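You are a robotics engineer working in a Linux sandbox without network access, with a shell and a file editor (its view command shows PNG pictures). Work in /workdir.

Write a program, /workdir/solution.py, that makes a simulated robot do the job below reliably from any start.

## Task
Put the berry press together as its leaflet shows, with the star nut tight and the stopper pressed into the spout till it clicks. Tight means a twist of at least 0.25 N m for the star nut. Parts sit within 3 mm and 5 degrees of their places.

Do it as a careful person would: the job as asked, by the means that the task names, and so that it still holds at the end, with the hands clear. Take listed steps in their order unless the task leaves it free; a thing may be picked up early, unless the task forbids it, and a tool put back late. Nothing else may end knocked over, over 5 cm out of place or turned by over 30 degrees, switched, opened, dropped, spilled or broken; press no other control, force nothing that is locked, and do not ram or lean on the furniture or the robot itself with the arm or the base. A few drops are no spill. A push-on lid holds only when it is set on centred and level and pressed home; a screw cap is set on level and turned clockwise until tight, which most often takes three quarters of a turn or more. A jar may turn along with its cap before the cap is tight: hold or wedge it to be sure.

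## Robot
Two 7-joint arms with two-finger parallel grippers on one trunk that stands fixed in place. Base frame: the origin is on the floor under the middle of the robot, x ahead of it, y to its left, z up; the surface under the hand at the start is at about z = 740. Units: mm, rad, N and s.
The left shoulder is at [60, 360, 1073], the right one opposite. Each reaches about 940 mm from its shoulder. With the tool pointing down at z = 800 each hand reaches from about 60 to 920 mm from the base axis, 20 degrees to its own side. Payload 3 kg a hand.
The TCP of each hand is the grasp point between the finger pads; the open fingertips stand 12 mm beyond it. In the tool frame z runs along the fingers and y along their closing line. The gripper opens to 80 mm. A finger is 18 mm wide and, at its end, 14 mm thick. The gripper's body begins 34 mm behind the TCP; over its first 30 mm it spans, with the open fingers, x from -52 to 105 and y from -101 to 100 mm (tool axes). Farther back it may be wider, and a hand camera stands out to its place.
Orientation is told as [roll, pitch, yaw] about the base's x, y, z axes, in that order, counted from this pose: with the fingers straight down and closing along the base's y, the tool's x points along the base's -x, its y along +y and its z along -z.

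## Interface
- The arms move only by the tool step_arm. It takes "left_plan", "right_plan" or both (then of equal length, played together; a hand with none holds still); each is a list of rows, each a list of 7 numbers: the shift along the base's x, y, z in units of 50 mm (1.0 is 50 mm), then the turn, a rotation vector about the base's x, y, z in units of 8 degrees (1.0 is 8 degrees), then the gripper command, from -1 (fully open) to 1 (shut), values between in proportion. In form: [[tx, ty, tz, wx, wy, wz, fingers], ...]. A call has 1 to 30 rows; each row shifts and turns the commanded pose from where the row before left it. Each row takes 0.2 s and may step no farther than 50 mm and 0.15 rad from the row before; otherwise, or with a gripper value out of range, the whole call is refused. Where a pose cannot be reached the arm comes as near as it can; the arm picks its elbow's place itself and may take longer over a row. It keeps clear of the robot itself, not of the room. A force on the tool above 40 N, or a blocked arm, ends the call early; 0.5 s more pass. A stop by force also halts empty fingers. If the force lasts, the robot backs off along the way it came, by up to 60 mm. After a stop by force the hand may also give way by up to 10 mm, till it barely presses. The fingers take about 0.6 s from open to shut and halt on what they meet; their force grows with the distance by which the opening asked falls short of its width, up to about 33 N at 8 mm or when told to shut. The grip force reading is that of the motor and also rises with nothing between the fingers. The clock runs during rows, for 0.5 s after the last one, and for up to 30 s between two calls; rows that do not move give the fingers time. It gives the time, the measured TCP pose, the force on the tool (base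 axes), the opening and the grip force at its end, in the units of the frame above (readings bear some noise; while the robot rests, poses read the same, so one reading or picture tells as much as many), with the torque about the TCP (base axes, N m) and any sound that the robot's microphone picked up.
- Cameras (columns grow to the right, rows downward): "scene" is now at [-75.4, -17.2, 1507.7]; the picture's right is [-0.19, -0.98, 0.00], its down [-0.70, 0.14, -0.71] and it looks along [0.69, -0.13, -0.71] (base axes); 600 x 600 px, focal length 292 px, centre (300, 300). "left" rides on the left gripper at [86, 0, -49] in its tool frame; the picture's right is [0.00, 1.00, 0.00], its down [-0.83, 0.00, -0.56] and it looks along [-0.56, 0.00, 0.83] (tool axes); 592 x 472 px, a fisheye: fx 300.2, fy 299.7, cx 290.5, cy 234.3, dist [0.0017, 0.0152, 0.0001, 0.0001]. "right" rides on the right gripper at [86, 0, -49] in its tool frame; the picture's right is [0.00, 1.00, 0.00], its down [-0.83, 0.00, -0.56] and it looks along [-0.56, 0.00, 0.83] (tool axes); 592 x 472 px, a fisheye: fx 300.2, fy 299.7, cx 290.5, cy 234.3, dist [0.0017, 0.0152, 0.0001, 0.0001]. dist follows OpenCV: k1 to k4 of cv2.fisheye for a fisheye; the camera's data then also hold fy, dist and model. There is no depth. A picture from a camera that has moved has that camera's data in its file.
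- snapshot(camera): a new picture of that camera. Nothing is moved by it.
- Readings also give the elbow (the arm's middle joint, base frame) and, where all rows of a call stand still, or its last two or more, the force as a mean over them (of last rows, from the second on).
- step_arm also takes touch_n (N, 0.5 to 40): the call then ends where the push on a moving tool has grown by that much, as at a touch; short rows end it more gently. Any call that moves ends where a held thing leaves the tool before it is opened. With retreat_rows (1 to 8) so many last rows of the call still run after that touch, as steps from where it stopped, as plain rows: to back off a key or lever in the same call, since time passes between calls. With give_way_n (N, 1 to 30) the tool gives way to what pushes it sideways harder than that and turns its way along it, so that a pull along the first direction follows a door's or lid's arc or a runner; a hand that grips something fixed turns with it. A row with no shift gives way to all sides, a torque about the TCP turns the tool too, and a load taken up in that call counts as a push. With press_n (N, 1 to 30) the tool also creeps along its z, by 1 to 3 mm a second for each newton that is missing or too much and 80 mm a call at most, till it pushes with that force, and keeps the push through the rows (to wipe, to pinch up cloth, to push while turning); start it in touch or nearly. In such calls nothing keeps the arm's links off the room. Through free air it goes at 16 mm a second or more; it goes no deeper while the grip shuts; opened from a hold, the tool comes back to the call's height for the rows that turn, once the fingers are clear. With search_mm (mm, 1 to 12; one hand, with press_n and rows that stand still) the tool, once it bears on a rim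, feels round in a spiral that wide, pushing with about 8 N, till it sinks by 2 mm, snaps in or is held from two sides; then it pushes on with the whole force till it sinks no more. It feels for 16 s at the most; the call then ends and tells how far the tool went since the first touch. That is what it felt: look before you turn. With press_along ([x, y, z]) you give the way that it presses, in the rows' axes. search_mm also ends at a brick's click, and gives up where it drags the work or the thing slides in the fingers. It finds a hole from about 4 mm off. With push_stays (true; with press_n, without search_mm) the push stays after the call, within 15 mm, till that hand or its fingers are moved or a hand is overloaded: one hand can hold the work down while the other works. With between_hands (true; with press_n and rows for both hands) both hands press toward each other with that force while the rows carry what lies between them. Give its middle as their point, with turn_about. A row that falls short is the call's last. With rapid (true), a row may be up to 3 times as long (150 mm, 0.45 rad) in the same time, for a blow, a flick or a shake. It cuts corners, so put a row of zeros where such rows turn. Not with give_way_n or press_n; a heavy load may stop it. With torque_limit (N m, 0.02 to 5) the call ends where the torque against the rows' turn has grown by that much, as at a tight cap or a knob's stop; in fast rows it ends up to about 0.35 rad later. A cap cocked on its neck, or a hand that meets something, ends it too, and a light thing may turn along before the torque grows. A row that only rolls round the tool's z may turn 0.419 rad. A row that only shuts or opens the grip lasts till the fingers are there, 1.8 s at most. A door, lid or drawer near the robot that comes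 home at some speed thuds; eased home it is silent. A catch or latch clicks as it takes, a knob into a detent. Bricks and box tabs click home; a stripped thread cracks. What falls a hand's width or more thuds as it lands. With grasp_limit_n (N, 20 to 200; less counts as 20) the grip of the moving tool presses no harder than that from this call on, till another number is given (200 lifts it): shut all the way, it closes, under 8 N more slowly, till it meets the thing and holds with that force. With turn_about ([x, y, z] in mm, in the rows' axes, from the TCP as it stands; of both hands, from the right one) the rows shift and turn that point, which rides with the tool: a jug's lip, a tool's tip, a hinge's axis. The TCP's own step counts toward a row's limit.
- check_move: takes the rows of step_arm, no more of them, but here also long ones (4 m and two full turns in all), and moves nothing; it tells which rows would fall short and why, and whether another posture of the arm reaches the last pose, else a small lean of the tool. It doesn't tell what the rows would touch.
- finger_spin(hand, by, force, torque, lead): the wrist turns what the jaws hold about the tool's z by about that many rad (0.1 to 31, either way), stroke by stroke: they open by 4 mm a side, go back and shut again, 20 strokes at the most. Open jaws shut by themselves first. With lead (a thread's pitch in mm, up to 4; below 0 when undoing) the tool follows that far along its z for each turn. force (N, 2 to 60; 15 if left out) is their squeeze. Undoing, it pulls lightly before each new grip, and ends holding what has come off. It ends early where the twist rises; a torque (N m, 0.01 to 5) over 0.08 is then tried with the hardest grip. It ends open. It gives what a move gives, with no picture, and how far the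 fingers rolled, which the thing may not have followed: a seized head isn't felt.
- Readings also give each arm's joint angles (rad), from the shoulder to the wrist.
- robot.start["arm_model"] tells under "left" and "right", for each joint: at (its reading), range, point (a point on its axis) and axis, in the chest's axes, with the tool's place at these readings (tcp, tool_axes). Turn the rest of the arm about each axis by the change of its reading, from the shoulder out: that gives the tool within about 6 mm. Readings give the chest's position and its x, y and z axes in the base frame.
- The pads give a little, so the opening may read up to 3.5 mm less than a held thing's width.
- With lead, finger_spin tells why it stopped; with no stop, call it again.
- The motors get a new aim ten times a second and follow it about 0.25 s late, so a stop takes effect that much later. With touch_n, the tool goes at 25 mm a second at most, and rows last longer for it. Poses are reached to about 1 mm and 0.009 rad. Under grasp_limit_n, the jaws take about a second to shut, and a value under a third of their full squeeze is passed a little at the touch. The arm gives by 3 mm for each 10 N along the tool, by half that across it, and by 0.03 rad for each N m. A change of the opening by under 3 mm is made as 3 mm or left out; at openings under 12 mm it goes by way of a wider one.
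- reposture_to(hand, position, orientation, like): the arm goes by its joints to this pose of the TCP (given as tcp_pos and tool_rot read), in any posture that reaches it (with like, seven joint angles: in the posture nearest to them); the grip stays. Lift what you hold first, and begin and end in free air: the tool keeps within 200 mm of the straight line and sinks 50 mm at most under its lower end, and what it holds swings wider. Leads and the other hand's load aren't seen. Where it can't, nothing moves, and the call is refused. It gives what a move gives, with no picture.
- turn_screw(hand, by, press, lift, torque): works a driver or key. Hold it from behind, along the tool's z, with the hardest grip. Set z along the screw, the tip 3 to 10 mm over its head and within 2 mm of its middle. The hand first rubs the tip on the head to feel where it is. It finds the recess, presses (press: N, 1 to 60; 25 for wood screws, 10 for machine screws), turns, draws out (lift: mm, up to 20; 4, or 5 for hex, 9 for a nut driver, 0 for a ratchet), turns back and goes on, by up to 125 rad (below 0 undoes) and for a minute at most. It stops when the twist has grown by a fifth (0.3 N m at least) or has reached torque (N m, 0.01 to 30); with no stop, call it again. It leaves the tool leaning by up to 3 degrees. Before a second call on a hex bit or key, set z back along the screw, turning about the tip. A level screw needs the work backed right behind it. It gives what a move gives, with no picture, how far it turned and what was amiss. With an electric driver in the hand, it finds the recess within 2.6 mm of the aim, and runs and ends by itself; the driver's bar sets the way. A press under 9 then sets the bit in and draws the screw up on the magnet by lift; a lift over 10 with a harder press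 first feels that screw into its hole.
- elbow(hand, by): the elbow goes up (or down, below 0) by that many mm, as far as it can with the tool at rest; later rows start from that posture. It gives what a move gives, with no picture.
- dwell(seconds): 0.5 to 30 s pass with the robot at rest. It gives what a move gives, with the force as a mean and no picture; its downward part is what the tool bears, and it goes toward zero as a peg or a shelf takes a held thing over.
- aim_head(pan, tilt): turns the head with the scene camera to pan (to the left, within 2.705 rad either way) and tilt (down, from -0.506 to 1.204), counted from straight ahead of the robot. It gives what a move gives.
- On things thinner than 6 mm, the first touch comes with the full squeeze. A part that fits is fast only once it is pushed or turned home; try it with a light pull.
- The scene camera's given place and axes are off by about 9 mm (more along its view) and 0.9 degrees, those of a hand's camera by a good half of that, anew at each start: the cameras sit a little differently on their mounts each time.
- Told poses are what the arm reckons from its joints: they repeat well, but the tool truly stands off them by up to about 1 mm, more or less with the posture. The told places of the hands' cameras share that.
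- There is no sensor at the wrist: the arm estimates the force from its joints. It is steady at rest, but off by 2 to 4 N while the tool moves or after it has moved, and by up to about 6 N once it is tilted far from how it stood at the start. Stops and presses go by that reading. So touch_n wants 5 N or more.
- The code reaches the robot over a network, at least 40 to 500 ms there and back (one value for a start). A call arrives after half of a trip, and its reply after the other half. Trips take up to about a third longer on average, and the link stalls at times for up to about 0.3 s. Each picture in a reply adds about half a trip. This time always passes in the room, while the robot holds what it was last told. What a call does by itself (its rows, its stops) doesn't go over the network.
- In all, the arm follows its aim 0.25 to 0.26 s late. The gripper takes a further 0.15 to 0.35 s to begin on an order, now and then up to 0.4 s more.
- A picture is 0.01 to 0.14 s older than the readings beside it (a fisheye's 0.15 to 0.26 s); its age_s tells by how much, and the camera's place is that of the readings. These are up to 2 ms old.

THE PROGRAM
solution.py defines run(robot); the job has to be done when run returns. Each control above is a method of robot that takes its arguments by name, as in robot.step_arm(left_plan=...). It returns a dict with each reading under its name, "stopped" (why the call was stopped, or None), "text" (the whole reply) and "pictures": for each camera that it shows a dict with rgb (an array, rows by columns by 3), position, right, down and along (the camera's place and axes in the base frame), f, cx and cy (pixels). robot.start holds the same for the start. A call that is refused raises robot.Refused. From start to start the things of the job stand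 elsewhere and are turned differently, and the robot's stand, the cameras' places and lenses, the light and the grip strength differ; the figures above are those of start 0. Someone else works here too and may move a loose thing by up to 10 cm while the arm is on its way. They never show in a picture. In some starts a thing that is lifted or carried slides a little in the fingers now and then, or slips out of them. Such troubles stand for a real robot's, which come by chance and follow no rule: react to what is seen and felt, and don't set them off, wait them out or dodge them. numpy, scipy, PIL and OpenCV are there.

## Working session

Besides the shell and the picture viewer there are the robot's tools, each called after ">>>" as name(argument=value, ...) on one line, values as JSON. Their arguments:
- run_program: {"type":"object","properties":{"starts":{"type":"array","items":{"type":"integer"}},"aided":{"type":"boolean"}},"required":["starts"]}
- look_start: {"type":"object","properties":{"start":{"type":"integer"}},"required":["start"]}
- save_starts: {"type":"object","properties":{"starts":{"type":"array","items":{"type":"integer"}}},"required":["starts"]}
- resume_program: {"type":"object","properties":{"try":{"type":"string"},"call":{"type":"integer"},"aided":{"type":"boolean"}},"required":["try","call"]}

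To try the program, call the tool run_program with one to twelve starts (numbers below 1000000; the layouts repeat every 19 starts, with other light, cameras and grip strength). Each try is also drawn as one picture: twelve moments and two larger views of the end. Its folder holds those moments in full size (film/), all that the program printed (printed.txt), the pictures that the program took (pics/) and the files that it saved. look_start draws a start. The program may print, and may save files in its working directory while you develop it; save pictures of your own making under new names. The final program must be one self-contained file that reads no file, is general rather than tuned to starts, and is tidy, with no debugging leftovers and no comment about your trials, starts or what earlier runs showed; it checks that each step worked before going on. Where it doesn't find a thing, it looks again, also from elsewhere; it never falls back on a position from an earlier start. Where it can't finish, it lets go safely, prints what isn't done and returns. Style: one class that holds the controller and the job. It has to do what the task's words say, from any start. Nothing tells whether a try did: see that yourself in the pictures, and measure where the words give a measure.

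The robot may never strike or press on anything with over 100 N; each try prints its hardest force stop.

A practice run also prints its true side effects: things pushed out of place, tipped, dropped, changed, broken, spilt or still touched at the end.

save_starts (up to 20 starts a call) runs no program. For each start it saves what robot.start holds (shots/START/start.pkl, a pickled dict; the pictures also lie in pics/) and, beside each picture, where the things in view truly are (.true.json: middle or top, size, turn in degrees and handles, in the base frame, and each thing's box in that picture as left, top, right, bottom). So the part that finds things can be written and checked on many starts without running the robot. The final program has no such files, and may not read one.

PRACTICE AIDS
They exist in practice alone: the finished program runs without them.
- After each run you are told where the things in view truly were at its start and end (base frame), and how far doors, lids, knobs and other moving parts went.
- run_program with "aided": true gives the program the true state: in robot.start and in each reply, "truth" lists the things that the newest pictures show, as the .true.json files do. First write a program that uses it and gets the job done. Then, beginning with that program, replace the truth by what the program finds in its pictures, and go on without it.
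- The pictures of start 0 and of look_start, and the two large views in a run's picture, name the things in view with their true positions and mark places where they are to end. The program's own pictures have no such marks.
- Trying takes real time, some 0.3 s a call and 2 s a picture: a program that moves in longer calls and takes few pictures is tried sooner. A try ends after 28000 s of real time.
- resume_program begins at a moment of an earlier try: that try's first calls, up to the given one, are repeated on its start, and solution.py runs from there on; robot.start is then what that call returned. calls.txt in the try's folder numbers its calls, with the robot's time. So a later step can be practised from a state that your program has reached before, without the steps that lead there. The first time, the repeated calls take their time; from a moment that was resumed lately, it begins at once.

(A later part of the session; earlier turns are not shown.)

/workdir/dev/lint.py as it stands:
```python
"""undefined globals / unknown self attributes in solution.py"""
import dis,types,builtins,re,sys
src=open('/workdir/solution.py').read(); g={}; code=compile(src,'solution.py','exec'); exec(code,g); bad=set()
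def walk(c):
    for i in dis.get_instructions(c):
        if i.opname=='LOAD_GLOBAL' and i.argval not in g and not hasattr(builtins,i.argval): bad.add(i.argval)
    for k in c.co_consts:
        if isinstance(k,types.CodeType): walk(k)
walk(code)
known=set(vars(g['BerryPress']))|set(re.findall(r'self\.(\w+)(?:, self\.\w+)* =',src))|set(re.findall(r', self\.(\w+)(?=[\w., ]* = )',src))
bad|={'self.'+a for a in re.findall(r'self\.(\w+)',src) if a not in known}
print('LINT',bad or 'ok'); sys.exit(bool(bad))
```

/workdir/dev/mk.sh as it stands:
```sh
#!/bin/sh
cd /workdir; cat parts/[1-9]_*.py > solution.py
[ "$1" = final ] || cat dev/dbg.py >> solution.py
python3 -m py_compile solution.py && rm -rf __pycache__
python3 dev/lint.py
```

```bash
cd /workdir; dev/mk.sh final; cat parts/1_geometry.py parts/2_models.py
```

```text
LINT ok
"""Puts the berry press together in the order of its leaflet.

Things are modelled as boxes and tubes. The same solids give the outlines that are fitted to the
pictures, tell what hides what, and keep the hands clear. Poses are 4 x 4 matrices in mm and rad.
"""
from functools import cache, partial
from itertools import product
from types import SimpleNamespace

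import cv2
import numpy as np
from scipy.spatial.transform import Rotation

DEG = np.pi / 180
UP = np.array([0.0, 0.0, 1.0])
TABLE = 740.0
HANDS = ("left", "right")
TRIES = 8
ROUNDS = 80
inv = np.linalg.inv
norm = np.linalg.norm


def frame(at=(0, 0, 0), turn=(0, 0, 0)):
    """A pose from a position and a rotation vector."""
    pose = np.eye(4)
    pose[:3, :3] = Rotation.from_rotvec(turn).as_matrix()
    pose[:3, 3] = at
    return pose


def upright(x=0.0, y=0.0, z=0.0, yaw=0.0):
    return frame((x, y, z), (0, 0, yaw))


def carry(pose, points):
    return np.asarray(points) @ pose[:3, :3].T + pose[:3, 3]


def turn_of(pose):
    return Rotation.from_matrix(pose[:3, :3]).as_rotvec()


def yaw_of(pose):
    """The part of a pose's turn that is about the vertical."""
    return np.arctan2(pose[1, 0] - pose[0, 1], pose[0, 0] + pose[1, 1])


def tilt_of(pose):
    return np.arccos(np.clip(pose[2, 2], -1, 1))


def raised(pose, by):
    return frame(by * UP) @ pose


def backed(tool, by):
    return tool @ frame(-by * UP)


def at_least(pose, z):
    return raised(pose, max(0.0, z - pose[2, 3]))


def apart(one, other):
    return norm(one[:3, 3] - other[:3, 3])


def wrap(angle, period=2 * np.pi):
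    return (angle + period / 2) % period - period / 2


def grid(xs, ys, z):
    x, y = np.meshgrid(xs, ys, indexing="ij")
    return np.stack([x, y, np.full(x.shape, z)], -1).astype(float)


def lattice(step, x=0, y=0, z=0):
    """Shifts in even steps, up to x, y and z either way."""
    axes = [step * np.arange(-(span // step), span // step + 1) for span in (x, y, z)]
    return np.stack(np.meshgrid(*axes, indexing="ij"), -1).reshape(-1, 3)


def box(x, y, z, pose=np.eye(4)):
    """A box from its extents along the axes of a pose."""
    span = np.array([x, y, z], float)
    return SimpleNamespace(pose=pose @ frame(span.mean(1)), half=np.ptp(span, axis=1) / 2, bore=None, lobes=0)


def tube(radius, bore, z, x=0.0, y=0.0, lobes=0.0):
    """An upright tube; lobes is the height of six waves round its outside."""
    half = np.array([radius, radius, (z[1] - z[0]) / 2], float)
    return SimpleNamespace(pose=frame((x, y, np.mean(z))), half=half, bore=bore, lobes=lobes)


def placed(pose, solids):
    return [SimpleNamespace(**{**vars(solid), "pose": pose @ solid.pose}) for solid in solids]


def clearance(solids, points, limit=150.0):
    """The distance of each point from the nearest solid, negative inside and limit at most."""
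    nearest = np.full(points.shape[:-1], limit)
    low, high = points.reshape(-1, 3).min(0, initial=1e4), points.reshape(-1, 3).max(0, initial=-1e4)
    for solid in solids:
        middle = solid.pose[:3, 3]
        if norm(middle - np.clip(middle, low, high)) > norm(solid.half) + limit:
            continue
        gap = np.abs((points - middle) @ solid.pose[:3, :3])
        if solid.bore is not None:
            radius = np.hypot(gap[..., 0], gap[..., 1])
            gap[..., 0] = np.maximum(radius - solid.lobes, solid.half[0] + (solid.bore or -1e3) - radius)
            gap[..., 1] = -1e3
        gap -= solid.half
        nearest = np.minimum(nearest, norm(np.maximum(gap, 0), axis=-1) + np.minimum(gap.max(-1), 0))
    return nearest


def hidden(solids, eye, points, margin=-0.2):
    """Tells which points lie behind a solid, grown by a margin, as seen from the eye."""
    covered = np.zeros(len(points), bool)
    for solid in solids:
        back = inv(solid.pose)
        start = carry(back, eye)
        ray = carry(back, points) - start + 1e-9
        half = solid.half + margin
        near, far = np.sort([(-half - start) / ray, (half - start) / ray], axis=0)
        enter, leave = np.maximum(near.max(1), 0), np.minimum(far.min(1), 1)
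        if solid.bore is not None:
            square = (ray[:, :2] ** 2).sum(1)
            middle = -ray[:, :2] @ start[:2] / square
            miss = start[:2] @ start[:2] - middle ** 2 * square
            outer, inner = (np.sqrt(np.maximum(radius ** 2 - miss, 0) / square)
                            for radius in (half[0] - solid.lobes, solid.bore and solid.bore - margin))
            enter, leave = np.maximum(enter, middle - outer), np.minimum(leave, middle + outer)
            leave[(enter >= middle - inner) & (leave <= middle + inner)] = -1
        covered |= leave > enter
    return covered


def line(start, end, spacing, shade=0):
    """Edge marks along a line: rows of point, direction and shade (1 where the right is brighter)."""
    start, way = np.array(start, float), np.subtract(end, start)
    count = max(2, round(norm(way) / spacing))
    points = start + way * (np.arange(count)[:, None] + 0.8) / (count + 0.6)
    return np.c_[points, np.tile([*way / norm(way), shade], (count, 1))]


def ring(radius, z, spacing, shade=0, x=0.0, lobes=0.0):
    """Edge marks round a level circle, counter-clockwise."""
    angle = np.linspace(0, 2 * np.pi, max(12, round(2 * np.pi * radius / spacing)), endpoint=False)
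    circle = (radius + lobes * np.cos(6 * angle)) * np.exp(1j * angle)
    way = np.roll(circle, -1) - np.roll(circle, 1)
    way /= abs(way)
    ones = np.ones_like(angle)
    return np.c_[x + circle.real, circle.imag, z * ones, way.real, way.imag, 0 * ones, shade * ones]


def carry_marks(pose, marks):
    return np.c_[carry(pose, marks[:, :3]), marks[:, 3:6] @ pose[:3, :3].T, marks[:, 6]]


def outline(solids, eye, spacing):
    """Edge marks on the edges and silhouettes of solids, hidden ones included."""
    found = []
    for solid in solids:
        half, marks = solid.half, []
        if solid.bore is None:
            for axis in np.flatnonzero(half > 1.5):
                for corner in ([1, 1, 1], [1, 1, -1], [1, -1, 1], [1, -1, -1]):
                    end = np.roll(corner, axis) * half
                    marks.append(line(end - 2 * half[axis] * np.eye(3)[axis], end, spacing))
        else:
            for z in (-half[2], half[2]):
                marks.append(ring(half[0], z, spacing, lobes=solid.lobes))
                if solid.bore:
                    marks.append(ring(solid.bore, z, spacing))
            x, y, _ = carry(inv(solid.pose), eye)
            if np.hypot(x, y) > half[0] and not solid.lobes:
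                for side in (-1, 1):
                    rim = half[0] * np.exp(1j * (np.arctan2(y, x) + side * np.arccos(half[0] / np.hypot(x, y))))
                    marks.append(line((rim.real, rim.imag, -half[2]), (rim.real, rim.imag, half[2]), spacing))
        found.append(carry_marks(solid.pose, np.concatenate(marks)))
    return np.concatenate(found)


def sample(image, pixels):
    """Interpolates an image at any array of pixel positions."""
    flat = pixels.reshape(-1, 2).astype(np.float32)
    rows = np.pad(flat, ((0, 1000 - len(flat) % 1000), (0, 0))).reshape(-1, 1000, 2)
    values = cv2.remap(image, rows, None, cv2.INTER_LINEAR)
    return values.reshape(-1, *image.shape[2:])[:len(flat)].reshape(pixels.shape[:-1] + image.shape[2:])


# Each thing stands on z = 0 of its own frame. Seats are in the frame of the base, whose spout points along -x.
SPOUT = -114.0
SPINDLE_TOP = 183.7
BLOCK_TOP = 14.6
SOCKETS = [upright(yaw=k * 30 * DEG) @ upright(60, 0, 22) for k in range(12)]
SEATS = {
    "base": [upright()], "disc": [upright(z=40)], "stave": SOCKETS, "hoop": [upright(z=106)],
    "plunger": [upright(z=61)], "spacer": [upright(z=113), upright(z=135)], "washer": [upright(z=157)],
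    "nut": [upright(z=162)], "stopper": [upright(SPOUT, 0, 25)],
}
SLOTS = [upright(x, y, 6) for x in (-42, 0, 42) for y in (-60, -20, 20, 60)]
SHAPES = {
    "base": [tube(5.73, 0, (40, SPINDLE_TOP)), tube(99.75, 93.6, (0, 36)), tube(72, 0, (0, 39)),
             tube(14.8, 7.55, (0, 36), x=SPOUT), box((-14, 14), (-126, 126), (0, 14))],
    "disc": [tube(49.9, 6.4, (0, 5.1)), tube(13, 6.4, (5.1, 21.1))],
    "stave": [box((-6, 6), (-10.9, 10.9), (1, 99.7))],
    "hoop": [tube(72.9, 56.9, (16.1, 19.1)), tube(72.9, 69, (0, 16.1))],
    "plunger": [tube(48.6, 6.4, (0, 12.5)), tube(16.9, 6.4, (12.5, 52.3))],
    "spacer": [tube(22.9, 8.4, (0, 22)), tube(18, 6.4, (2, 20))],
    "washer": [tube(17.9, 7.3, (0, 5.2))],
    "nut": [tube(24, 6.1, (11.7, 25.8), lobes=2), tube(12, 6.1, (0, 11.7))],
    "stopper": [tube(10.7, 0, (11.3, 26)), tube(6.7, 0, (1.3, 11.3))],
    "rack": [box((-66.5, 66.5), (-84, 84), (0, 26.2))],
    "block": [box((-25, 25), (-29.7, 29.7), (0, 5.5)), box((-25, 25), (-11, 11), (5.5, BLOCK_TOP))],
    "leaflet": [box((0, 3), (-209, 209), (0, 297), frame(turn=(0, 28 * DEG, 0))), box((0, 200), (-209, 209), (0, 3))],
    "pumpkin": [tube(90, 0, (0, 110)), tube(25, 0, (110, 165))],
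}
# Mean and spread of log brightness, log red / green and log blue / green, against the table top.
COLOURS = {
    "base": ((-0.85, -0.33, -0.03), (0.5, 0.14, 0.15)),
    "disc": ((-0.2, -0.05, 0.12), (0.6, 0.06, 0.06)),
    "stave": ((-0.35, 0.19, -0.26), (0.4, 0.07, 0.09)),
    "hoop": ((-0.2, -0.03, 0.11), (0.5, 0.05, 0.05)),
    "plunger": ((-0.22, 0.11, -0.08), (0.3, 0.045, 0.08)),
    "spacer": ((-0.93, 0.2, -0.11), (0.3, 0.09, 0.12)),
    "washer": ((-0.3, 0.18, -0.85), (0.7, 0.14, 0.3)),
    "nut": ((-0.7, 0.95, 0.05), (0.6, 0.35, 0.25)),
    "pumpkin": ((-0.7, 0.7, -0.5), (0.5, 0.2, 0.25)),
    "stopper": ((-1.5, -0.04, 0.14), (0.45, 0.12, 0.16)),
}
LOOKALIKES = {"disc": ["hoop"], "hoop": ["disc"], "plunger": ["rack", "block"]}
REVERSIBLE = ("stave", "spacer", "washer")
ANGULAR = ("stave", "nut")
# The lean in degrees from which a part no longer settles upright when it is let go.
TOPPLING = {"stave": 5, "stopper": 5, "nut": 25}
# The point held, the TCP's distance behind it, the width there, and the tool's pitches for fitting, best first.
LEANING = (0, 10, 20, -10, -20, -30, -40)
GRIPS = {
    "disc": ((0, 0, 13), 9, 26, LEANING), "stave": ((-1, 0, 93), 9, 22, (0,)),
    "hoop": ((0, -65, 20), 3.5, 16, (-50,)), "plunger": ((0, 0, 43), 9, 34, LEANING),
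    "spacer": ((0, 0, 11), 9, 46, LEANING), "washer": ((0, 0, 2.6), 7, 36, LEANING),
    "nut": ((0, 0, 18.7), 3.3, 52, (0,)), "stopper": ((0, 0, 18.4), 6.6, 22, (20, -70)),
}
STEEPEST = 53 * DEG
# The table, the walls behind it and to its left, in the frame of the base that is bolted to it.
WALL = 645
ROOM = [box((-250, 445), (-1500, 635), (-40, 0)), box((465, 600), (-1500, 1500), (0, 900)),
        box((-900, 600), (WALL, 800), (0, 900))]
SHOULDERS = {"left": np.array([60, 360, 1073]), "right": np.array([60, -360, 1073])}
SIDES = {"left": 1, "right": -1}
CAMERA = np.array([[0, -0.8267, -0.5627, 86], [1, 0, 0, 0], [0, -0.5627, 0.8267, -49], [0, 0, 0, 1]])
TOOL_DOWN = np.diag([-1.0, 1.0, -1.0, 1.0])
# Palm, plug, camera, its bracket and the wrist in the tool frame.
HAND = [box((-20, 20), (-102, 102), (-62, -34)), box((-32, 32), (-102, 102), (-100, -62)),
        box((-52, -20), (-15, 15), (-75, -45)), box((-22, 22), (-21, 21), (-25, 0), CAMERA),
        box((20, 90), (-20, 20), (-100, -75)), tube(55, 0, (-270, -100))]


def base_marks():
    """The sharp edges on top of the base: sockets, collar, rim and spout."""
    corners = [(-6.6, -11.55, 17.5), (6.6, -11.55, 17.5), (6.6, 11.55, 17.5), (-6.6, 11.55, 17.5)]
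    socket = [line(corners[k - 1], corners[k], 4.5, 1) for k in range(4)]
    socket.append(line((11.5, -17, 18.3), (11.5, 17, 18.3), 6, -1))
    marks = [carry_marks(pose, np.concatenate(socket)) for pose in SOCKETS]
    marks += [ring(99.75, 36, 5), ring(93.6, 36, 5, 1), ring(14.8, 36, 4, x=SPOUT), ring(7.55, 36, 3, 1, x=SPOUT)]
    return np.concatenate(marks)


def middle_of(name, pose):
    """A thing's frame, moved half way up it."""
    ends = [solid.pose[2, 3] + side * solid.half[2] for solid in SHAPES[name] for side in (1, -1)]
    return pose @ upright(z=(min(ends) + max(ends)) / 2)


def reverse(name, pose):
    """The same pose of a reversible part, told from its other end."""
    middle = middle_of(name, np.eye(4))
    return pose @ middle @ frame(turn=(np.pi, 0, 0)) @ inv(middle)


def is_at(name, pose, seat, within=3.5):
    return apart(middle_of(name, pose), middle_of(name, seat)) < within and tilt_of(pose) < 5 * DEG


def all_round(pose, step=15):
    return [pose @ upright(yaw=yaw * DEG) for yaw in range(0, 360, step)]


@cache
def grips(name):
    """Ways to hold a part, in its frame. A direct one serves to fit it; any other, to stand it up."""
    point, back, width, pitches = GRIPS[name]
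    stave, found = name == "stave", []
    for yaw in range(0, 360, 90 if stave else 15):
        for pitch in range(-180, 180, 10):
            for down in (0, 15, 30, 43) if stave else (0,):
                pose = upright(yaw=yaw * DEG) @ backed(tool_at(point - down * UP, 0, pitch * DEG), back)
                thin = stave and yaw % 180 > 0
                direct = pitch in pitches and not (thin or down)
                lean = max(0, -50 - pitch, pitch - (50 if stave else 20))
                found.append(SimpleNamespace(pose=pose, width=12 if thin else width, direct=direct,
                                             cost=abs(pitch - pitches[0]) * 0.7 if direct else 2 * lean + down / 3))
    return found


def fingers(opening):
    """Both fingers in the tool frame: each a pad and a shank that slants outward."""
    one = [box((-9, 9), (0, 14), (-9, 12)), box((-10, 10), (-7, 7), (-34, 0), frame((0, 9, -7), (30 * DEG, 0, 0)))]
    return [solid for yaw in (0, np.pi) for solid in placed(upright(yaw=yaw) @ upright(y=opening / 2), one)]


def gripper(opening):
    return fingers(opening) + HAND


def skin(solids, spacing=12):
    """Points along the edges of solids."""
    return outline(solids, 1e3 * UP, spacing)[:, :3] if solids else np.zeros((0, 3))


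def tool_at(at, yaw=0.0, pitch=0.0):
    """A tool pose with the fingers down; a pitch points them forward, away from the camera."""
    return upright(*at, yaw) @ frame(turn=(0, -pitch, 0)) @ TOOL_DOWN


def winding(hand, tool):
    """The tool's yaw as the wrist has to wind for it, and the last joint's angle. The arms are mirrored."""
    x, y, _ = carry(tool, -210 * UP) - SHOULDERS[hand]
    twist = wrap(SIDES[hand] * (yaw_of(tool @ TOOL_DOWN) - np.arctan2(y, x)) + 45 * DEG) - 45 * DEG
    return SIDES[hand] * twist + np.arctan2(y, x), twist


def wrist(hand, tool):
    """The wrist's distance from the shoulder, and the tool's bend below the forearm with the elbow up."""
    way = carry(tool, -210 * UP) - SHOULDERS[hand]
    across = way - way @ tool[:3, 2] * tool[:3, 2]
    way -= 88 * across / norm(across)
    span, out = norm(way), norm(way[:2])
    forearm = np.arctan2(way[2], out) - np.arccos(min(1, (span ** 2 + 47600) / (786 * span))) - 12 * DEG
    return span, forearm - np.arctan2(tool[2, 2], tool[:2, 2] @ way[:2] / out)


def in_reach(hand, tool):
    crossing = norm((carry(tool, -210 * UP) - SHOULDERS[HANDS[hand == "left"]])[:2]) < 300
    return 240 < wrist(hand, tool)[0] < 717 and -3.58 < winding(hand, tool)[1] < 2.0 and not crossing


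def strain(hand, tool):
    """How awkward a pose is: the arm stretched, the wrist wound up or so straight that it may turn over."""
    span, bend = wrist(hand, tool)
    return max(0, span - 690) / 4 + abs(winding(hand, tool)[1]) + 10 * max(0, 0.25 - bend)


def between(hand, start, end, stride):
    """Poses along a straight line, stride mm apart at most, with the wrist turning the way its range allows."""
    ends = []
    for tool in (start, end):
        yaw = winding(hand, tool)[0]
        ends.append(np.r_[tool[:3, 3], yaw, turn_of(upright(yaw=-yaw) @ tool @ TOOL_DOWN)])
    way = ends[1] - ends[0]
    count = int(np.ceil(max(1, norm(way[:3]), 285 * (abs(way[3]) + norm(way[4:]))) / stride))
    return [upright(*value[:4]) @ frame(turn=value[4:]) @ TOOL_DOWN for value in np.linspace(*ends, count + 1)[1:]]


BASE_MARKS = base_marks()
```

```bash
cd /workdir; cat parts/3_motion.py
```

```text
class BerryPress:
    """The controller and the job. A step that goes wrong raises RuntimeError and is tried again."""

    def __init__(self, robot):
        self.robot = robot
        self.state = robot.start
        self.troubles = (RuntimeError, ValueError, robot.Refused)
        self.sounds = []
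        self.aim = {hand: self.tool(hand) for hand in HANDS}
        self.opening = dict.fromkeys(HANDS, 80.0)
        self.mount = {camera: np.eye(4) for camera in (*HANDS, "scene")}
        self.light = {camera: np.full(3, 150.0) for camera in self.mount}
        self.bench = upright(550, -50, TABLE)
        self.base = {}
        self.things = []
        self.hand = "left"
        self.load = None
        self.doubt = 0
        self.dice = np.random.default_rng(0)

    # ------------------------------------------------------------------ moving

    def tool(self, hand):
        turn = Rotation.from_euler("xyz", self.state[hand + "_tool_rot"]).as_rotvec()
        return frame(self.state[hand + "_tcp_pos"], turn) @ TOOL_DOWN

    def width(self, hand):
        return self.state[hand + "_gripper_width"]

    def send(self, control, **arguments):
        self.state = getattr(self.robot, control)(**arguments)
        self.sounds += [text for text in self.state["text"].splitlines() if text.startswith("heard")]

    def follow(self, hand, measured, share=1.0):
        """Draws the record of the commanded pose toward a measured one."""
        change = inv(self.aim[hand]) @ measured
        self.aim[hand] = self.aim[hand] @ frame(share * change[:3, 3], share * turn_of(change))

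    def rows(self, hand, poses):
        steps = zip([self.aim[hand], *poses], poses)
        return [[float(value) for value in (*(end - start)[:3, 3] / 50, *turn_of(end @ inv(start)) / (8 * DEG),
                                            1 - self.opening[hand] / 40)] for start, end in steps]

    def play(self, hand, poses, **options):
        """Sends the tool through poses, a row each. Tells whether it got through without a stop."""
        for first in range(0, len(poses), 30):
            batch = poses[first:first + 30]
            self.send("step_arm", **{hand + "_plan": self.rows(hand, batch)}, **options)
            cut_short = self.state["stopped"] or "out of reach" in self.state["text"]
            self.aim[hand] = self.tool(hand) if cut_short else batch[-1]
            self.check_load()
            if cut_short:
                return False
        return True

    def check_load(self):
        if self.load and (self.width(self.hand) < self.load.width - 6 or "left the tool" in str(self.state["stopped"])):
            raise RuntimeError(f"the {self.let_go().name} slipped out of the fingers")

    def let_go(self):
        """Notes that the held thing is on its own, and has to be seen before its place counts as known."""
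        load, self.load = self.load, None
        load.thing.pose, load.thing.lost = self.aim[self.hand] @ load.pose, True
        return load.thing

    def path(self, hand, corners, stride=40):
        corners = [self.aim[hand], *corners]
        return [pose for start, end in zip(corners, corners[1:]) if not np.allclose(start, end)
                for pose in between(hand, start, end, stride)]

    def move(self, hand, *corners, stride=40):
        """Goes through free air along straight lines."""
        self.play(hand, self.path(hand, corners, stride) + [corners[-1]])
        if self.state["stopped"] or apart(self.aim[hand], corners[-1]) > 6:
            raise RuntimeError(f"the {hand} arm did not get to its aim: {self.state['stopped'] or 'out of reach'}")

    def feel(self, hand, goal, speed, touch):
        """Goes to a pose at speed mm/s. Tells whether it got there without a push of touch newtons."""
        return self.play(hand, self.path(hand, [goal], speed / 5), touch_n=touch)

    def grip(self, hand, opening):
        self.opening[hand] = opening
        self.play(hand, [self.aim[hand]])

    def reaches(self, hand, goal):
        """Tells whether the arm can come down to a pose from where it is, with its elbow off the wall."""
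        by_wall = carry(inv(self.bench) @ goal, -210 * UP)[1] > WALL - 150
        if by_wall or not (in_reach(hand, goal) and in_reach(hand, raised(goal, 50))):
            return False
        self.use(hand)
        poses = self.path(hand, [raised(self.aim[hand], 50), raised(goal, 100), goal], 110)
        return "short" not in self.robot.check_move(**{hand + "_plan": self.rows(hand, poses)})["text"]

    def obstacles(self, *but):
        """The solids of all things whose place is known, but for those named and the one held."""
        but = [*but, self.load and self.load.thing]
        things = [thing for thing in self.things if not thing.lost and not any(thing is other for other in but)]
        return [solid for thing in things for solid in self.solids(thing)]

    def solids(self, thing):
        return placed(thing.pose if thing.seat is None else self.bench @ thing.seat, SHAPES[thing.name])

    def moving(self, hand):
        """The solids that ride with a tool."""
        held = placed(self.load.pose, SHAPES[self.load.thing.name]) if self.load and hand == self.hand else []
        return gripper(max(self.opening[hand], self.width(hand))) + held

    def gauge(self, moving, *but):
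        """A function that tells how far solids that ride with the tool stay from everything at a tool pose."""
        fixed = self.obstacles(*but) + placed(self.bench, ROOM)
        points, corners = skin(moving, 9), skin(self.obstacles(*but), 9)

        def room(tool):
            near = corners[norm(corners - tool[:3, 3], axis=1) < 220]
            return min(clearance(fixed, carry(tool, points), 30).min(),
                       clearance(moving, carry(inv(tool), near), 30).min(initial=30))

        return room

    def rest(self, hand):
        return tool_at((540, self.bench[1, 3] + 420 * SIDES[hand], 1130))

    def straighten(self, hand):
        """Takes a plain posture again where the wrist has turned over or the elbow has wandered toward the wall."""
        joints, high = self.state[hand + "_joint angles"], at_least(self.aim[hand], 1100 if self.load else 1040)
        if abs(joints[4]) > 2:
            side = np.cross(high[:3, 3] - SHOULDERS[hand], UP)
            high[:3, :3] = frame(turn=side / norm(side) * (wrist(hand, high)[1] + 0.2))[:3, :3] @ high[:3, :3]
        elif abs(joints[2]) < 0.6 or self.load or not in_reach(hand, high):
            return
        self.move(hand, high)
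        self.send("reposture_to", hand=hand, position=self.rest(hand)[:3, 3].tolist(), orientation=[0, 0, 0],
                  like=[0, 0, 0, 2, 0, 1.2, 0])
        self.aim[hand] = self.tool(hand)

    def travel(self, hand, goal):
        """Goes to a pose over whatever stands between, no higher than need be but clear above loose parts."""
        self.straighten(hand)
        room, points, heights = self.gauge(self.moving(hand)), skin(self.moving(hand)), []
        poses = [self.aim[hand], *between(hand, self.aim[hand], goal, 13)]
        for pose in poses:
            pose = raised(pose, max(0, TABLE + 60 - carry(pose, points)[:, 2].min()))
            while (room(pose) < 14 or wrist(hand, pose)[1] < 0.12) and pose[2, 3] < 1150:
                pose = raised(pose, 10)
            heights.append(pose[2, 3])
        heights = np.minimum(np.maximum.accumulate(heights), np.maximum.accumulate(heights[::-1])[::-1])
        corners = [at_least(poses[k], heights[max(k - 4, 0):k + 5].max()) for k in (*range(0, len(poses), 3), len(poses) - 1)]
        self.move(hand, *corners, goal)

    def park(self, hand):
        if apart(self.aim[hand], self.rest(hand)) > 20:
            self.travel(hand, self.rest(hand))

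    def use(self, hand):
        """Gets the other hand out of the way, and takes the base to stand where this one has seen it."""
        self.park(HANDS[hand == "left"])
        self.hand, self.bench = hand, self.base.get(hand, self.bench)

    def whim(self):
        """Chance that varies the choices, the more so the more tries have failed."""
        return self.doubt * self.dice.normal()

    def view_of(self, hand, point, distance, yaw=0.0, pitch=0.0):
        """A picture with this point in its middle."""
        turn = tool_at((0, 0, 0), yaw + self.whim() * DEG, pitch)
        self.use(hand)
        self.travel(hand, frame(point - carry(turn @ CAMERA, distance * UP)) @ turn)
        return self.look(hand)

    def views_round(self, point):
        """Pictures of a place from above and from all sides that a hand can get to."""
        hand = min(HANDS, key=lambda hand: norm(point - SHOULDERS[hand]))
        self.use(hand)
        self.opening[hand] = 80
        room, views = self.gauge(gripper(80)), []
        for side in (-110, 110j, 110, -110j, 0):
            eye = (point[0] + side.real, point[1] + side.imag, TABLE + 300)
            for yaw, pitch in ((0, -25), (50, -25), (-50, -25), (0, 0), (120, -25), (-120, -25)):
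                turn = tool_at((0, 0, 0), yaw * DEG, pitch * DEG)
                tool = frame(eye - (turn @ CAMERA)[:3, 3]) @ turn
                if room(tool) > 14 and self.reaches(hand, tool):
                    self.travel(hand, tool)
                    views.append(self.look(hand))
                    break
        return views
```

```bash
cd /workdir; cat parts/6_handling.py
```

```text
    # ------------------------------------------------------------------ picking up and putting down

    def hand_room(self, opening, width, thing):
        """A gauge for a hand that shuts on a thing, which lets the fingers come 3 mm nearer than the rest."""
        wide, shut, body = self.gauge(fingers(opening)), self.gauge(fingers(width), thing), self.gauge(HAND)
        return lambda tool: min(wide(tool) + 3, shut(tool) + 3, body(tool))

    def weigh_grip(self, hand, tool, room):
        """Lifts a grip clear of what the thing lies on. Returns its cost and pose, or None if it has no room."""
        lift = 0
        while (gap := room(raised(tool, lift))) < 4.2:
            lift += max(0.5, 4.2 - gap)
            if lift > 7:
                return None
        tool = raised(tool, lift)
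        gaps = [room(raised(backed(tool, back), up)) for back, up in ((8, 0), (20, 0), (40, 0), (40, 40), (40, 80))]
        if min(gaps) < 4.2:
            return None
        cost = norm(tool[:3, 3] - SHOULDERS[hand]) / 30 + 3 * strain(hand, tool) + tilt_of(tool @ TOOL_DOWN) * 10
        return cost + 3 * lift - 2 * min(*gaps, 18) + 5 * self.whim(), tool

    def plan_grip(self, thing, mouths):
        """The best way to take a thing, or None. If it can be, it is one that serves for one of these mouths."""
        poses = [thing.pose] + [reverse(thing.name, thing.pose)] * (thing.name in REVERSIBLE)
        rooms = cache(lambda width, spare: self.hand_room(width + spare, width, thing))
        for direct in (True, False):
            plans = []
            for hand, pose, grip in product(HANDS, poses, grips(thing.name)):
                tool = pose @ grip.pose
                if tilt_of(tool @ TOOL_DOWN) > STEEPEST or not in_reach(hand, tool):
                    continue
                if direct != (grip.direct and any(in_reach(hand, self.bench @ mouth @ grip.pose) for mouth in mouths)):
                    continue
                for spare in (18, 10, 4.5):
                    if found := self.weigh_grip(hand, tool, rooms(grip.width, spare)):
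                        plans.append(SimpleNamespace(cost=found[0] + grip.cost - spare, hand=hand, tool=found[1], thing=thing,
                                                     pose=pose, width=grip.width, spare=spare, direct=direct))
                        break
            for plan in sorted(plans, key=lambda plan: plan.cost)[:16]:
                if self.reaches(plan.hand, plan.tool):
                    return plan
        return None

    def approach(self, plan):
        """Hovers over a thing and looks at it. Tells whether it lies near enough to where it was planned for."""
        hand, thing = plan.hand, plan.thing
        self.opening[hand] = plan.width + plan.spare
        self.travel(hand, backed(plan.tool, 40))
        view, thing.pose = self.look(hand), plan.pose
        if thing.slot is None:
            pose, likeness = self.refine([view], thing, thing.pose, 0.8)
            thing.lost = likeness < 0.3
            if not thing.lost:
                thing.pose = pose
        else:
            thing.lost = not self.see_rack([view], self.named("rack")[0].pose)
        if thing.lost:
            raise RuntimeError(f"the {thing.name} is not where it was")
        if thing.name == "nut":
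            plan.tool = frame((thing.pose - plan.pose)[:3, 3]) @ plan.tool
        else:
            plan.tool = thing.pose @ inv(plan.pose) @ plan.tool
        return apart(thing.pose, plan.pose) < 5

    def grasp(self, plan):
        """Comes down on a thing, shuts the fingers and notes how it lies in them."""
        hand, thing, tool = plan.hand, plan.thing, plan.tool
        self.move(hand, backed(tool, 24), stride=10)
        free = self.feel(hand, tool, 12, 8) or apart(self.aim[hand], tool) < 2
        if free:
            self.grip(hand, 0)
        if not free or abs(self.width(hand) + 0.8 - plan.width) > 2.5 + plan.width / 15:
            thing.lost, thing.slot = True, None
            self.grip(hand, plan.width + plan.spare)
            self.move(hand, backed(tool, 40), stride=10)
            raise RuntimeError(f"the fingers missed the {thing.name}")
        view, thing.slot = self.look(hand), None
        self.load = SimpleNamespace(thing=thing, width=self.width(hand))
        pose, spread, reaches = view.tool @ inv(tool) @ thing.pose, (1, 1, 1, 2, 2), (8, 5, 3, 2, 1.5)
        if tilt_of(thing.pose) < 0.001:
            pose = upright(*pose[:2, 3], thing.pose[2, 3], yaw_of(pose))
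            spread, reaches = (1, 1, 0, 0, 0), reaches[1:]
        pose = self.fit([view], SHAPES[thing.name], pose, (*spread, 2 * (thing.name in ANGULAR)), reaches,
                        self.obstacles(), middle_of(thing.name, pose))
        self.load.pose = self.load.taken = inv(view.tool) @ pose
        room = self.gauge(self.moving(hand))
        if min(room(raised(tool, up)) for up in range(40, 120, 20)) < 1:
            self.move(hand, backed(tool, 40), stride=10)

    def see_load(self, view):
        """Measures how the held thing lies in the fingers.

        One picture hardly tells depth, so the simplest account that fits wins: the thing has slid
        as far as its edges at the fingers show, or it has swung as well, or it has shifted anyhow.
        The black stopper shows too little between the dark pads for more than the first.
        """
        solids, others, axes = SHAPES[self.load.thing.name], self.obstacles(), view.tool[:3, :3].T
        row = int(self.project(view, carry(view.tool, 24 * UP))[1])
        close = SimpleNamespace(**{**vars(view), "mask": view.mask * (np.arange(len(view.mask)) > row)[:, None]})
        before, slides = view.tool @ self.load.taken, np.concatenate([np.arange(0, 12, 0.4)[:, None] * way for way in (axes[2], -UP)])
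        scores = self.likeness([close], solids, before, slides, others) - norm(slides, axis=1) / 40
        slid = inv(view.tool) @ frame(slides[scores.argmax()]) @ before
        if self.load.thing.name == "stopper":
            self.load.pose = slid
            return
        swung = [view.tool @ frame(turn=(0, angle * DEG, 0)) @ slid for angle in np.arange(-12, 13)]
        poses = [self.scan([view], solids, swung, lattice(1, reach, 0, reach) @ axes, others) for reach in (0, 5)]
        poses = [self.fit([view], solids, pose, (0.3, 0.7, 0.3, 1.5, 1, 0), (3, 3, 2, 1.5, 1.5), others, view.tool)
                 for pose in (view.tool @ slid, *poses)]
        scores = [self.likeness([view], solids, pose, others=others)[0] for pose in poses]
        if max(scores) < 0.18:
            raise RuntimeError(f"the {self.load.thing.name} has shifted in the fingers")
        self.load.pose = inv(view.tool) @ poses[np.argmax(np.subtract(scores, (0, 0.04, 0.2)))]

    def take(self, name, mouths):
        """Picks up a part so that it can go into one of these mouths, first standing it up if need be."""
        for _ in range(6):
            things = [thing for thing in self.loose() if thing.name == name and not thing.lost]
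            things.sort(key=lambda thing: apart(thing.pose, self.bench) + (thing.slot is not None) * (500 + 200 * self.whim()))
            plan = next(filter(None, (self.plan_grip(thing, mouths) for thing in things)), None)
            if not plan:
                for thing in things:
                    thing.lost = thing.slot is None
                break
            if self.approach(plan):
                self.grasp(plan)
                if plan.direct:
                    return
                self.put_down()
        raise RuntimeError(f"no hand can get at the {name}")

    def release(self):
        opening = self.load.width + (5 if self.load.thing.name == "stave" else 18)
        thing = self.let_go()
        self.grip(self.hand, opening)
        return thing

    def tool_for(self, pose):
        """The tool pose that brings the held thing to this pose."""
        return pose @ inv(self.load.pose)

    def resting_place(self):
        """A pose for the held thing on a free part of the table, as nearly upright as the hand allows."""
        hand, name = self.hand, self.load.thing.name
        places = carry(self.bench, grid(range(-160, 200, 30), range(-480, 361, 30), 0).reshape(-1, 3))
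        gaps = clearance(self.obstacles(), places + 3 * UP) - max(solid.half[0] for solid in SHAPES[name])
        cost = norm(places - self.aim[hand][:3, 3], axis=1) / 12 + norm(places - self.bench[:3, 3], axis=1) / 12
        cost += np.abs(norm(places - SHOULDERS[hand], axis=1) - 600) / 8 - np.minimum(gaps, 100)
        room = self.hand_room(self.load.width + 18, self.load.width, self.load.thing)
        for lean in (*range(0, TOPPLING.get(name, 45), 10), 90, 100, 105, 110, 120):
            rests = [frame(turn=side * lean * DEG * self.load.pose[1, :3]) for side in (1, -1)[:1 + bool(lean)]]
            rests = [raised(rest, -carry(rest, skin(SHAPES[name], 4))[:, 2].min()) for rest in rests]
            for place in places[np.argsort(cost + 10 * self.doubt * self.dice.random(len(cost)))[:20]]:
                tools = [raised(self.tool_for(turned @ rest), 1) for turned in all_round(frame(place), 30) for rest in rests]
                for tool in sorted(tools, key=partial(strain, hand)):
                    easy = tilt_of(tool @ TOOL_DOWN) < STEEPEST + 5 * DEG and strain(hand, tool) < 5 + self.doubt
                    if easy and in_reach(hand, tool) and room(tool) > 4 and self.reaches(hand, tool):
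                        return tool @ self.load.pose
        raise RuntimeError(f"there is no room to put the {name} down")

    def put_down(self):
        hand, pose = self.hand, self.resting_place()
        self.travel(hand, self.tool_for(raised(pose, 20)))
        self.see_load(self.look(hand))
        self.move(hand, self.tool_for(raised(pose, 8)), stride=6)
        self.feel(hand, self.tool_for(raised(pose, -1)), 6, 6)
        thing = self.release()
        self.move(hand, backed(self.aim[hand], 40), stride=12)
        thing.pose = pose if tilt_of(pose) > 45 * DEG else upright(*pose[:2, 3], TABLE, yaw_of(pose))
        thing.lost = False

    # ------------------------------------------------------------------ fitting

    def best_of(self, tools):
        """The one of these tool poses at the press that has room and suits the arm best, or None."""
        hand, room = self.hand, self.gauge(self.moving(self.hand))
        tools = [(tool, room(tool)) for tool in tools if in_reach(hand, tool)]
        tools.sort(key=lambda pair: strain(hand, pair[0]) - pair[1] / 8 - self.camera_out(pair[0]) / 25)
        return next((tool for tool, gap in tools if gap > 1.5 and self.reaches(hand, tool)), None)

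    def camera_out(self, tool):
        """How far the camera is from the spindle."""
        return norm((tool @ CAMERA - self.bench)[:2, 3])

    def best_mouth(self, mouths):
        tool = self.best_of([self.tool_for(raised(self.bench @ mouth, 5)) for mouth in mouths])
        return None if tool is None else raised(tool @ self.load.pose, -5)

    def steer(self, goal, tolerance):
        """Brings the held thing to a pose by sight. Returns how high over it the thing then is."""
        hand, name = self.hand, self.load.thing.name
        for _ in range(5):
            view = self.look(hand)
            self.see_load(view)
            now = view.tool @ self.load.pose
            others = self.obstacles(*self.named("base")) + placed(now, SHAPES[name])
            target, reaches = (SHAPES["base"][3:4], (5, 3, 2, 1.5)) if name == "stopper" else (SHAPES["base"], (2, 1.5))
            seen = self.fit([view], target, self.bench, (0.5, 0.5, 0, 0, 0, 0), reaches, others)
            aim = seen @ inv(self.bench) @ goal
            miss = aim[:3, 3] - now[:3, 3]
            if norm(turn_of(aim @ inv(now))) > 2 * DEG:
                tool = aim @ inv(now) @ self.aim[hand]
                if self.gauge(HAND)(tool) < 1:
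                    raise RuntimeError(f"the {name} has swung in the fingers")
                self.move(hand, tool, stride=6)
            elif norm(miss[:2]) > tolerance or abs(miss[2]) > 3:
                self.move(hand, frame(miss) @ self.aim[hand], stride=6)
            else:
                return -miss[2]
        return 0.0

    def enter(self, mouth, depth, touch, hover=7):
        """Brings the held thing to a mouth and lowers it in, aiming anew and a little aside if it lands on the rim."""
        hand, name = self.hand, self.load.thing.name
        if mouth is None:
            raise RuntimeError(f"the {hand} hand cannot get the {name} to its place")
        self.travel(hand, self.tool_for(raised(mouth, max(hover, 12))))
        heading = np.exp(1j * yaw_of(self.aim[hand] @ TOOL_DOWN))
        for shift in heading * np.array([0, 0, -1, 1, 0.9j, -0.9j, -2, 2, -3, 3]):
            height = hover + self.steer(frame((shift.real, shift.imag, hover)) @ mouth, 0.5)
            level = self.aim[hand][2, 3] - height
            if hover > 10:
                self.move(hand, raised(self.aim[hand], 8 - height), stride=12)
            down = raised(self.aim[hand], level - depth - self.aim[hand][2, 3])
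            if self.feel(hand, down, 7, touch) or self.aim[hand][2, 3] < level - 3.5:
                return
            self.move(hand, at_least(self.aim[hand], level + hover), stride=12)
        raise RuntimeError(f"the {name} does not go into its place")

    def lower(self, seat):
        """Lowers the held thing toward its seat as far as the hand has room."""
        hand, room = self.hand, self.gauge(gripper(self.load.width))
        tool, lowest = self.aim[hand], self.tool_for(self.bench @ seat)[2, 3] + 1.5
        while tool[2, 3] > lowest and room(raised(tool, -1)) > 2.5:
            tool = raised(tool, -1)
        if tool is not self.aim[hand]:
            self.feel(hand, tool, 15, 12)

    def confirm(self, thing, seat):
        """Checks by sight that a part sits in its seat, and is neither held up above it nor gone."""
        name, solids, others = thing.name, SHAPES[thing.name], self.obstacles(thing)
        poses = all_round(self.bench @ seat, 5)[:12 if name == "nut" else 1]
        for rise in (0, 40):
            if rise:
                self.move(self.hand, raised(self.aim[self.hand], rise), stride=15)
            views = [self.look(self.hand)]
            pose = self.scan(views, solids, poses, lattice(1, 1, 1, 8) + 5 * UP, others)
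            pose = self.fit(views, solids, pose, (0.7, 0.7, 1, 1, 1, 0), (2, 1.5), others)
            if is_at(name, pose, self.bench @ seat) and self.likeness(views, solids, pose, others=others)[0] > 0.33:
                thing.pose, thing.seat, thing.lost = self.bench @ seat, seat, False
                return
        raise RuntimeError(f"the {name} does not sit in its place")
```

```bash
cd /workdir; cat parts/7_job.py
```

```text
    # ------------------------------------------------------------------ the job

    def slide_on(self, name):
        """Threads a part on the spindle, lowers it as far as the palm allows and lets it slide home."""
        seat, mouths = self.free_seats(name)[0], all_round(upright(z=SPINDLE_TOP))
        self.take(name, mouths)
        self.enter(self.best_mouth(mouths), 8, 11)
        self.lower(seat)
        self.confirm(self.release(), seat)

    def set_stave(self):
        """Starts a stave in a socket and lets it down the last bit, as the fingers do not fit between staves.

        The sockets farthest from the rack come first, so that no stave is carried over the others.
        """
        seats = sorted(self.free_seats("stave"), key=lambda seat: -apart(self.bench @ seat, self.named("rack")[0].pose))
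        self.take("stave", [mouth for seat in seats for mouth in all_round(raised(seat, 18), 180)])
        for seat in seats:
            mouth = self.best_mouth(all_round(raised(seat, 18), 180))
            if mouth is not None:
                break
        inside = mouth is not None and self.camera_out(self.tool_for(mouth)) < 60
        self.enter(mouth, 6.5, 9, 82 if inside else 7)
        stave = self.release()
        if inside:
            self.move(self.hand, raised(self.aim[self.hand], 80))
        self.confirm(stave, seat)

    def set_hoop(self):
        """Brings the hoop down over the staves with the hand leaning past the spindle."""
        seat = SEATS["hoop"][0]
        mouths = all_round(raised(seat, 16))
        self.take("hoop", mouths)
        self.enter(self.best_mouth(mouths), 6.5, 8)
        self.confirm(self.release(), seat)

    def centre_hoop(self):
        """Checks the hoop, and pushes it back where a falling part has shoved it and the staves aside."""
        hoop, hand = self.named("hoop")[0], min(HANDS, key=lambda hand: norm(self.bench[:3, 3] - SHOULDERS[hand]))
        for _ in range(4):
            view = self.view_of(hand, carry(self.bench, 125 * UP), 250)
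            seat = self.bench @ hoop.seat
            pose, likeness = self.refine([view], hoop, seat, 1)
            if likeness < 0.33:
                hoop.pose, hoop.seat, hoop.lost = seat, None, True
                raise RuntimeError("the hoop has been knocked out of its place")
            if apart(pose, seat) < 2:
                return
            side = upright(*seat[:3, 3], np.arctan2(*(pose - seat)[1::-1, 3]))
            self.grip(hand, 0)
            start = self.best_of([side @ tool_at((97, 0, 18), yaw) for yaw in (0, np.pi)])
            if start is None:
                break
            self.travel(hand, start)
            self.feel(hand, frame(-16.5 * side[:3, 0]) @ start, 8, 12)
            self.move(hand, start, stride=10)
        raise RuntimeError("the hoop stays off centre")

    def screw_nut(self):
        mouths = all_round(upright(z=SPINDLE_TOP))
        self.take("nut", mouths)
        hand, nut = self.hand, self.load.thing
        if norm((nut.pose - self.bench)[:2, 3]) > 4:
            self.enter(self.best_mouth(mouths), 8, 11)
            self.feel(hand, raised(self.aim[hand], -10), 5, 6)
        self.let_go()
        self.opening[hand] = 72
        for _ in range(8):
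            self.send("finger_spin", hand=hand, by=31, force=20, torque=0.5, lead=1.75)
            self.follow(hand, self.tool(hand))
            if self.state["stopped"]:
                break
        if "twist" not in str(self.state["stopped"]):
            raise RuntimeError("the nut does not get tight")
        self.confirm(nut, SEATS["nut"][0])

    def press_stopper(self):
        """Stands the stopper in the spout and presses on its top, leaning out to clear the hoop."""
        seat = SEATS["stopper"][0]
        mouths = all_round(raised(seat, 11))
        self.take("stopper", mouths)
        self.enter(self.best_mouth(mouths), 7, 13)
        hand, stopper = self.hand, self.release()
        self.move(hand, backed(self.aim[hand], 30), stride=10)
        self.grip(hand, 0)
        tips = self.best_of([self.bench @ turned @ tool_at((4.4, 0, 41), 0, 20 * DEG) for turned in all_round(seat)])
        if tips is None:
            raise RuntimeError("the fingers cannot get on top of the stopper")
        for _ in range(3):
            self.travel(hand, raised(tips, 12))
            if self.feel(hand, raised(tips, -4), 5, 5):
                raise RuntimeError("the stopper is not in the spout")
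            self.sounds = []
            for _ in range(16):
                if not self.play(hand, [raised(self.aim[hand], -1)]) or self.sounds:
                    break
            home = abs(self.tool(hand)[2, 3] - tips[2, 3]) < 2.5
            self.move(hand, raised(tips, 15), stride=5)
            if home and any("snap" in sound or "click" in sound for sound in self.sounds[-1:]):
                stopper.seat, stopper.lost = seat, False
                return
        raise RuntimeError("the stopper does not click home")

    def empty_hand(self):
        """Sets down what is held, on the table or else on whatever is right below, and lifts the hand clear."""
        hand = self.hand
        if self.load:
            try:
                self.grip(hand, 0)
                self.put_down()
            except self.troubles as trouble:
                print(trouble)
        if self.load:
            self.feel(hand, raised(self.aim[hand], TABLE - self.aim[hand][2, 3]), 15, 7)
            self.release()
        self.play(hand, self.path(hand, [raised(self.aim[hand], 30)], 15))

    def recover(self, place):
        """Looks over the place of a trouble and finds again what has got away."""
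        lost = [thing for thing in self.loose() if thing.lost]
        if not lost:
            self.look_over(place)
        for thing in lost:
            if thing.lost:
                self.look_over(thing.pose[:3, 3])
        for thing in self.loose():
            if thing.lost:
                self.search_table(thing)

    def undone(self):
        return [name for name in SEATS if self.free_seats(name)]

    def assemble(self):
        steps = {"base": self.survey, "stave": self.set_stave, "hoop": self.set_hoop,
                 "nut": self.screw_nut, "stopper": self.press_stopper}
        for _ in range(ROUNDS):
            if not self.undone() or self.doubt >= TRIES:
                break
            try:
                name, place = self.undone()[0], self.aim[self.hand][:3, 3]
                self.empty_hand()
                if self.doubt and name != "base":
                    self.recover(place)
                if self.free_seats(name):
                    steps.get(name, partial(self.slide_on, name))()
                shaken, self.doubt = self.doubt, 0
                if shaken and "hoop" not in self.undone():
                    self.centre_hoop()
            except self.troubles as trouble:
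                print(f"Trouble: {trouble}.")
                self.doubt += 1
        for finish in (self.empty_hand, *(partial(self.park, hand) for hand in HANDS)):
            try:
                finish()
            except self.troubles as trouble:
                print(f"Trouble: {trouble}.")
        print("Not done: " + ", ".join(self.undone()) + "." if self.undone() else "The press is put together.")


def run(robot):
    BerryPress(robot).assemble()
```

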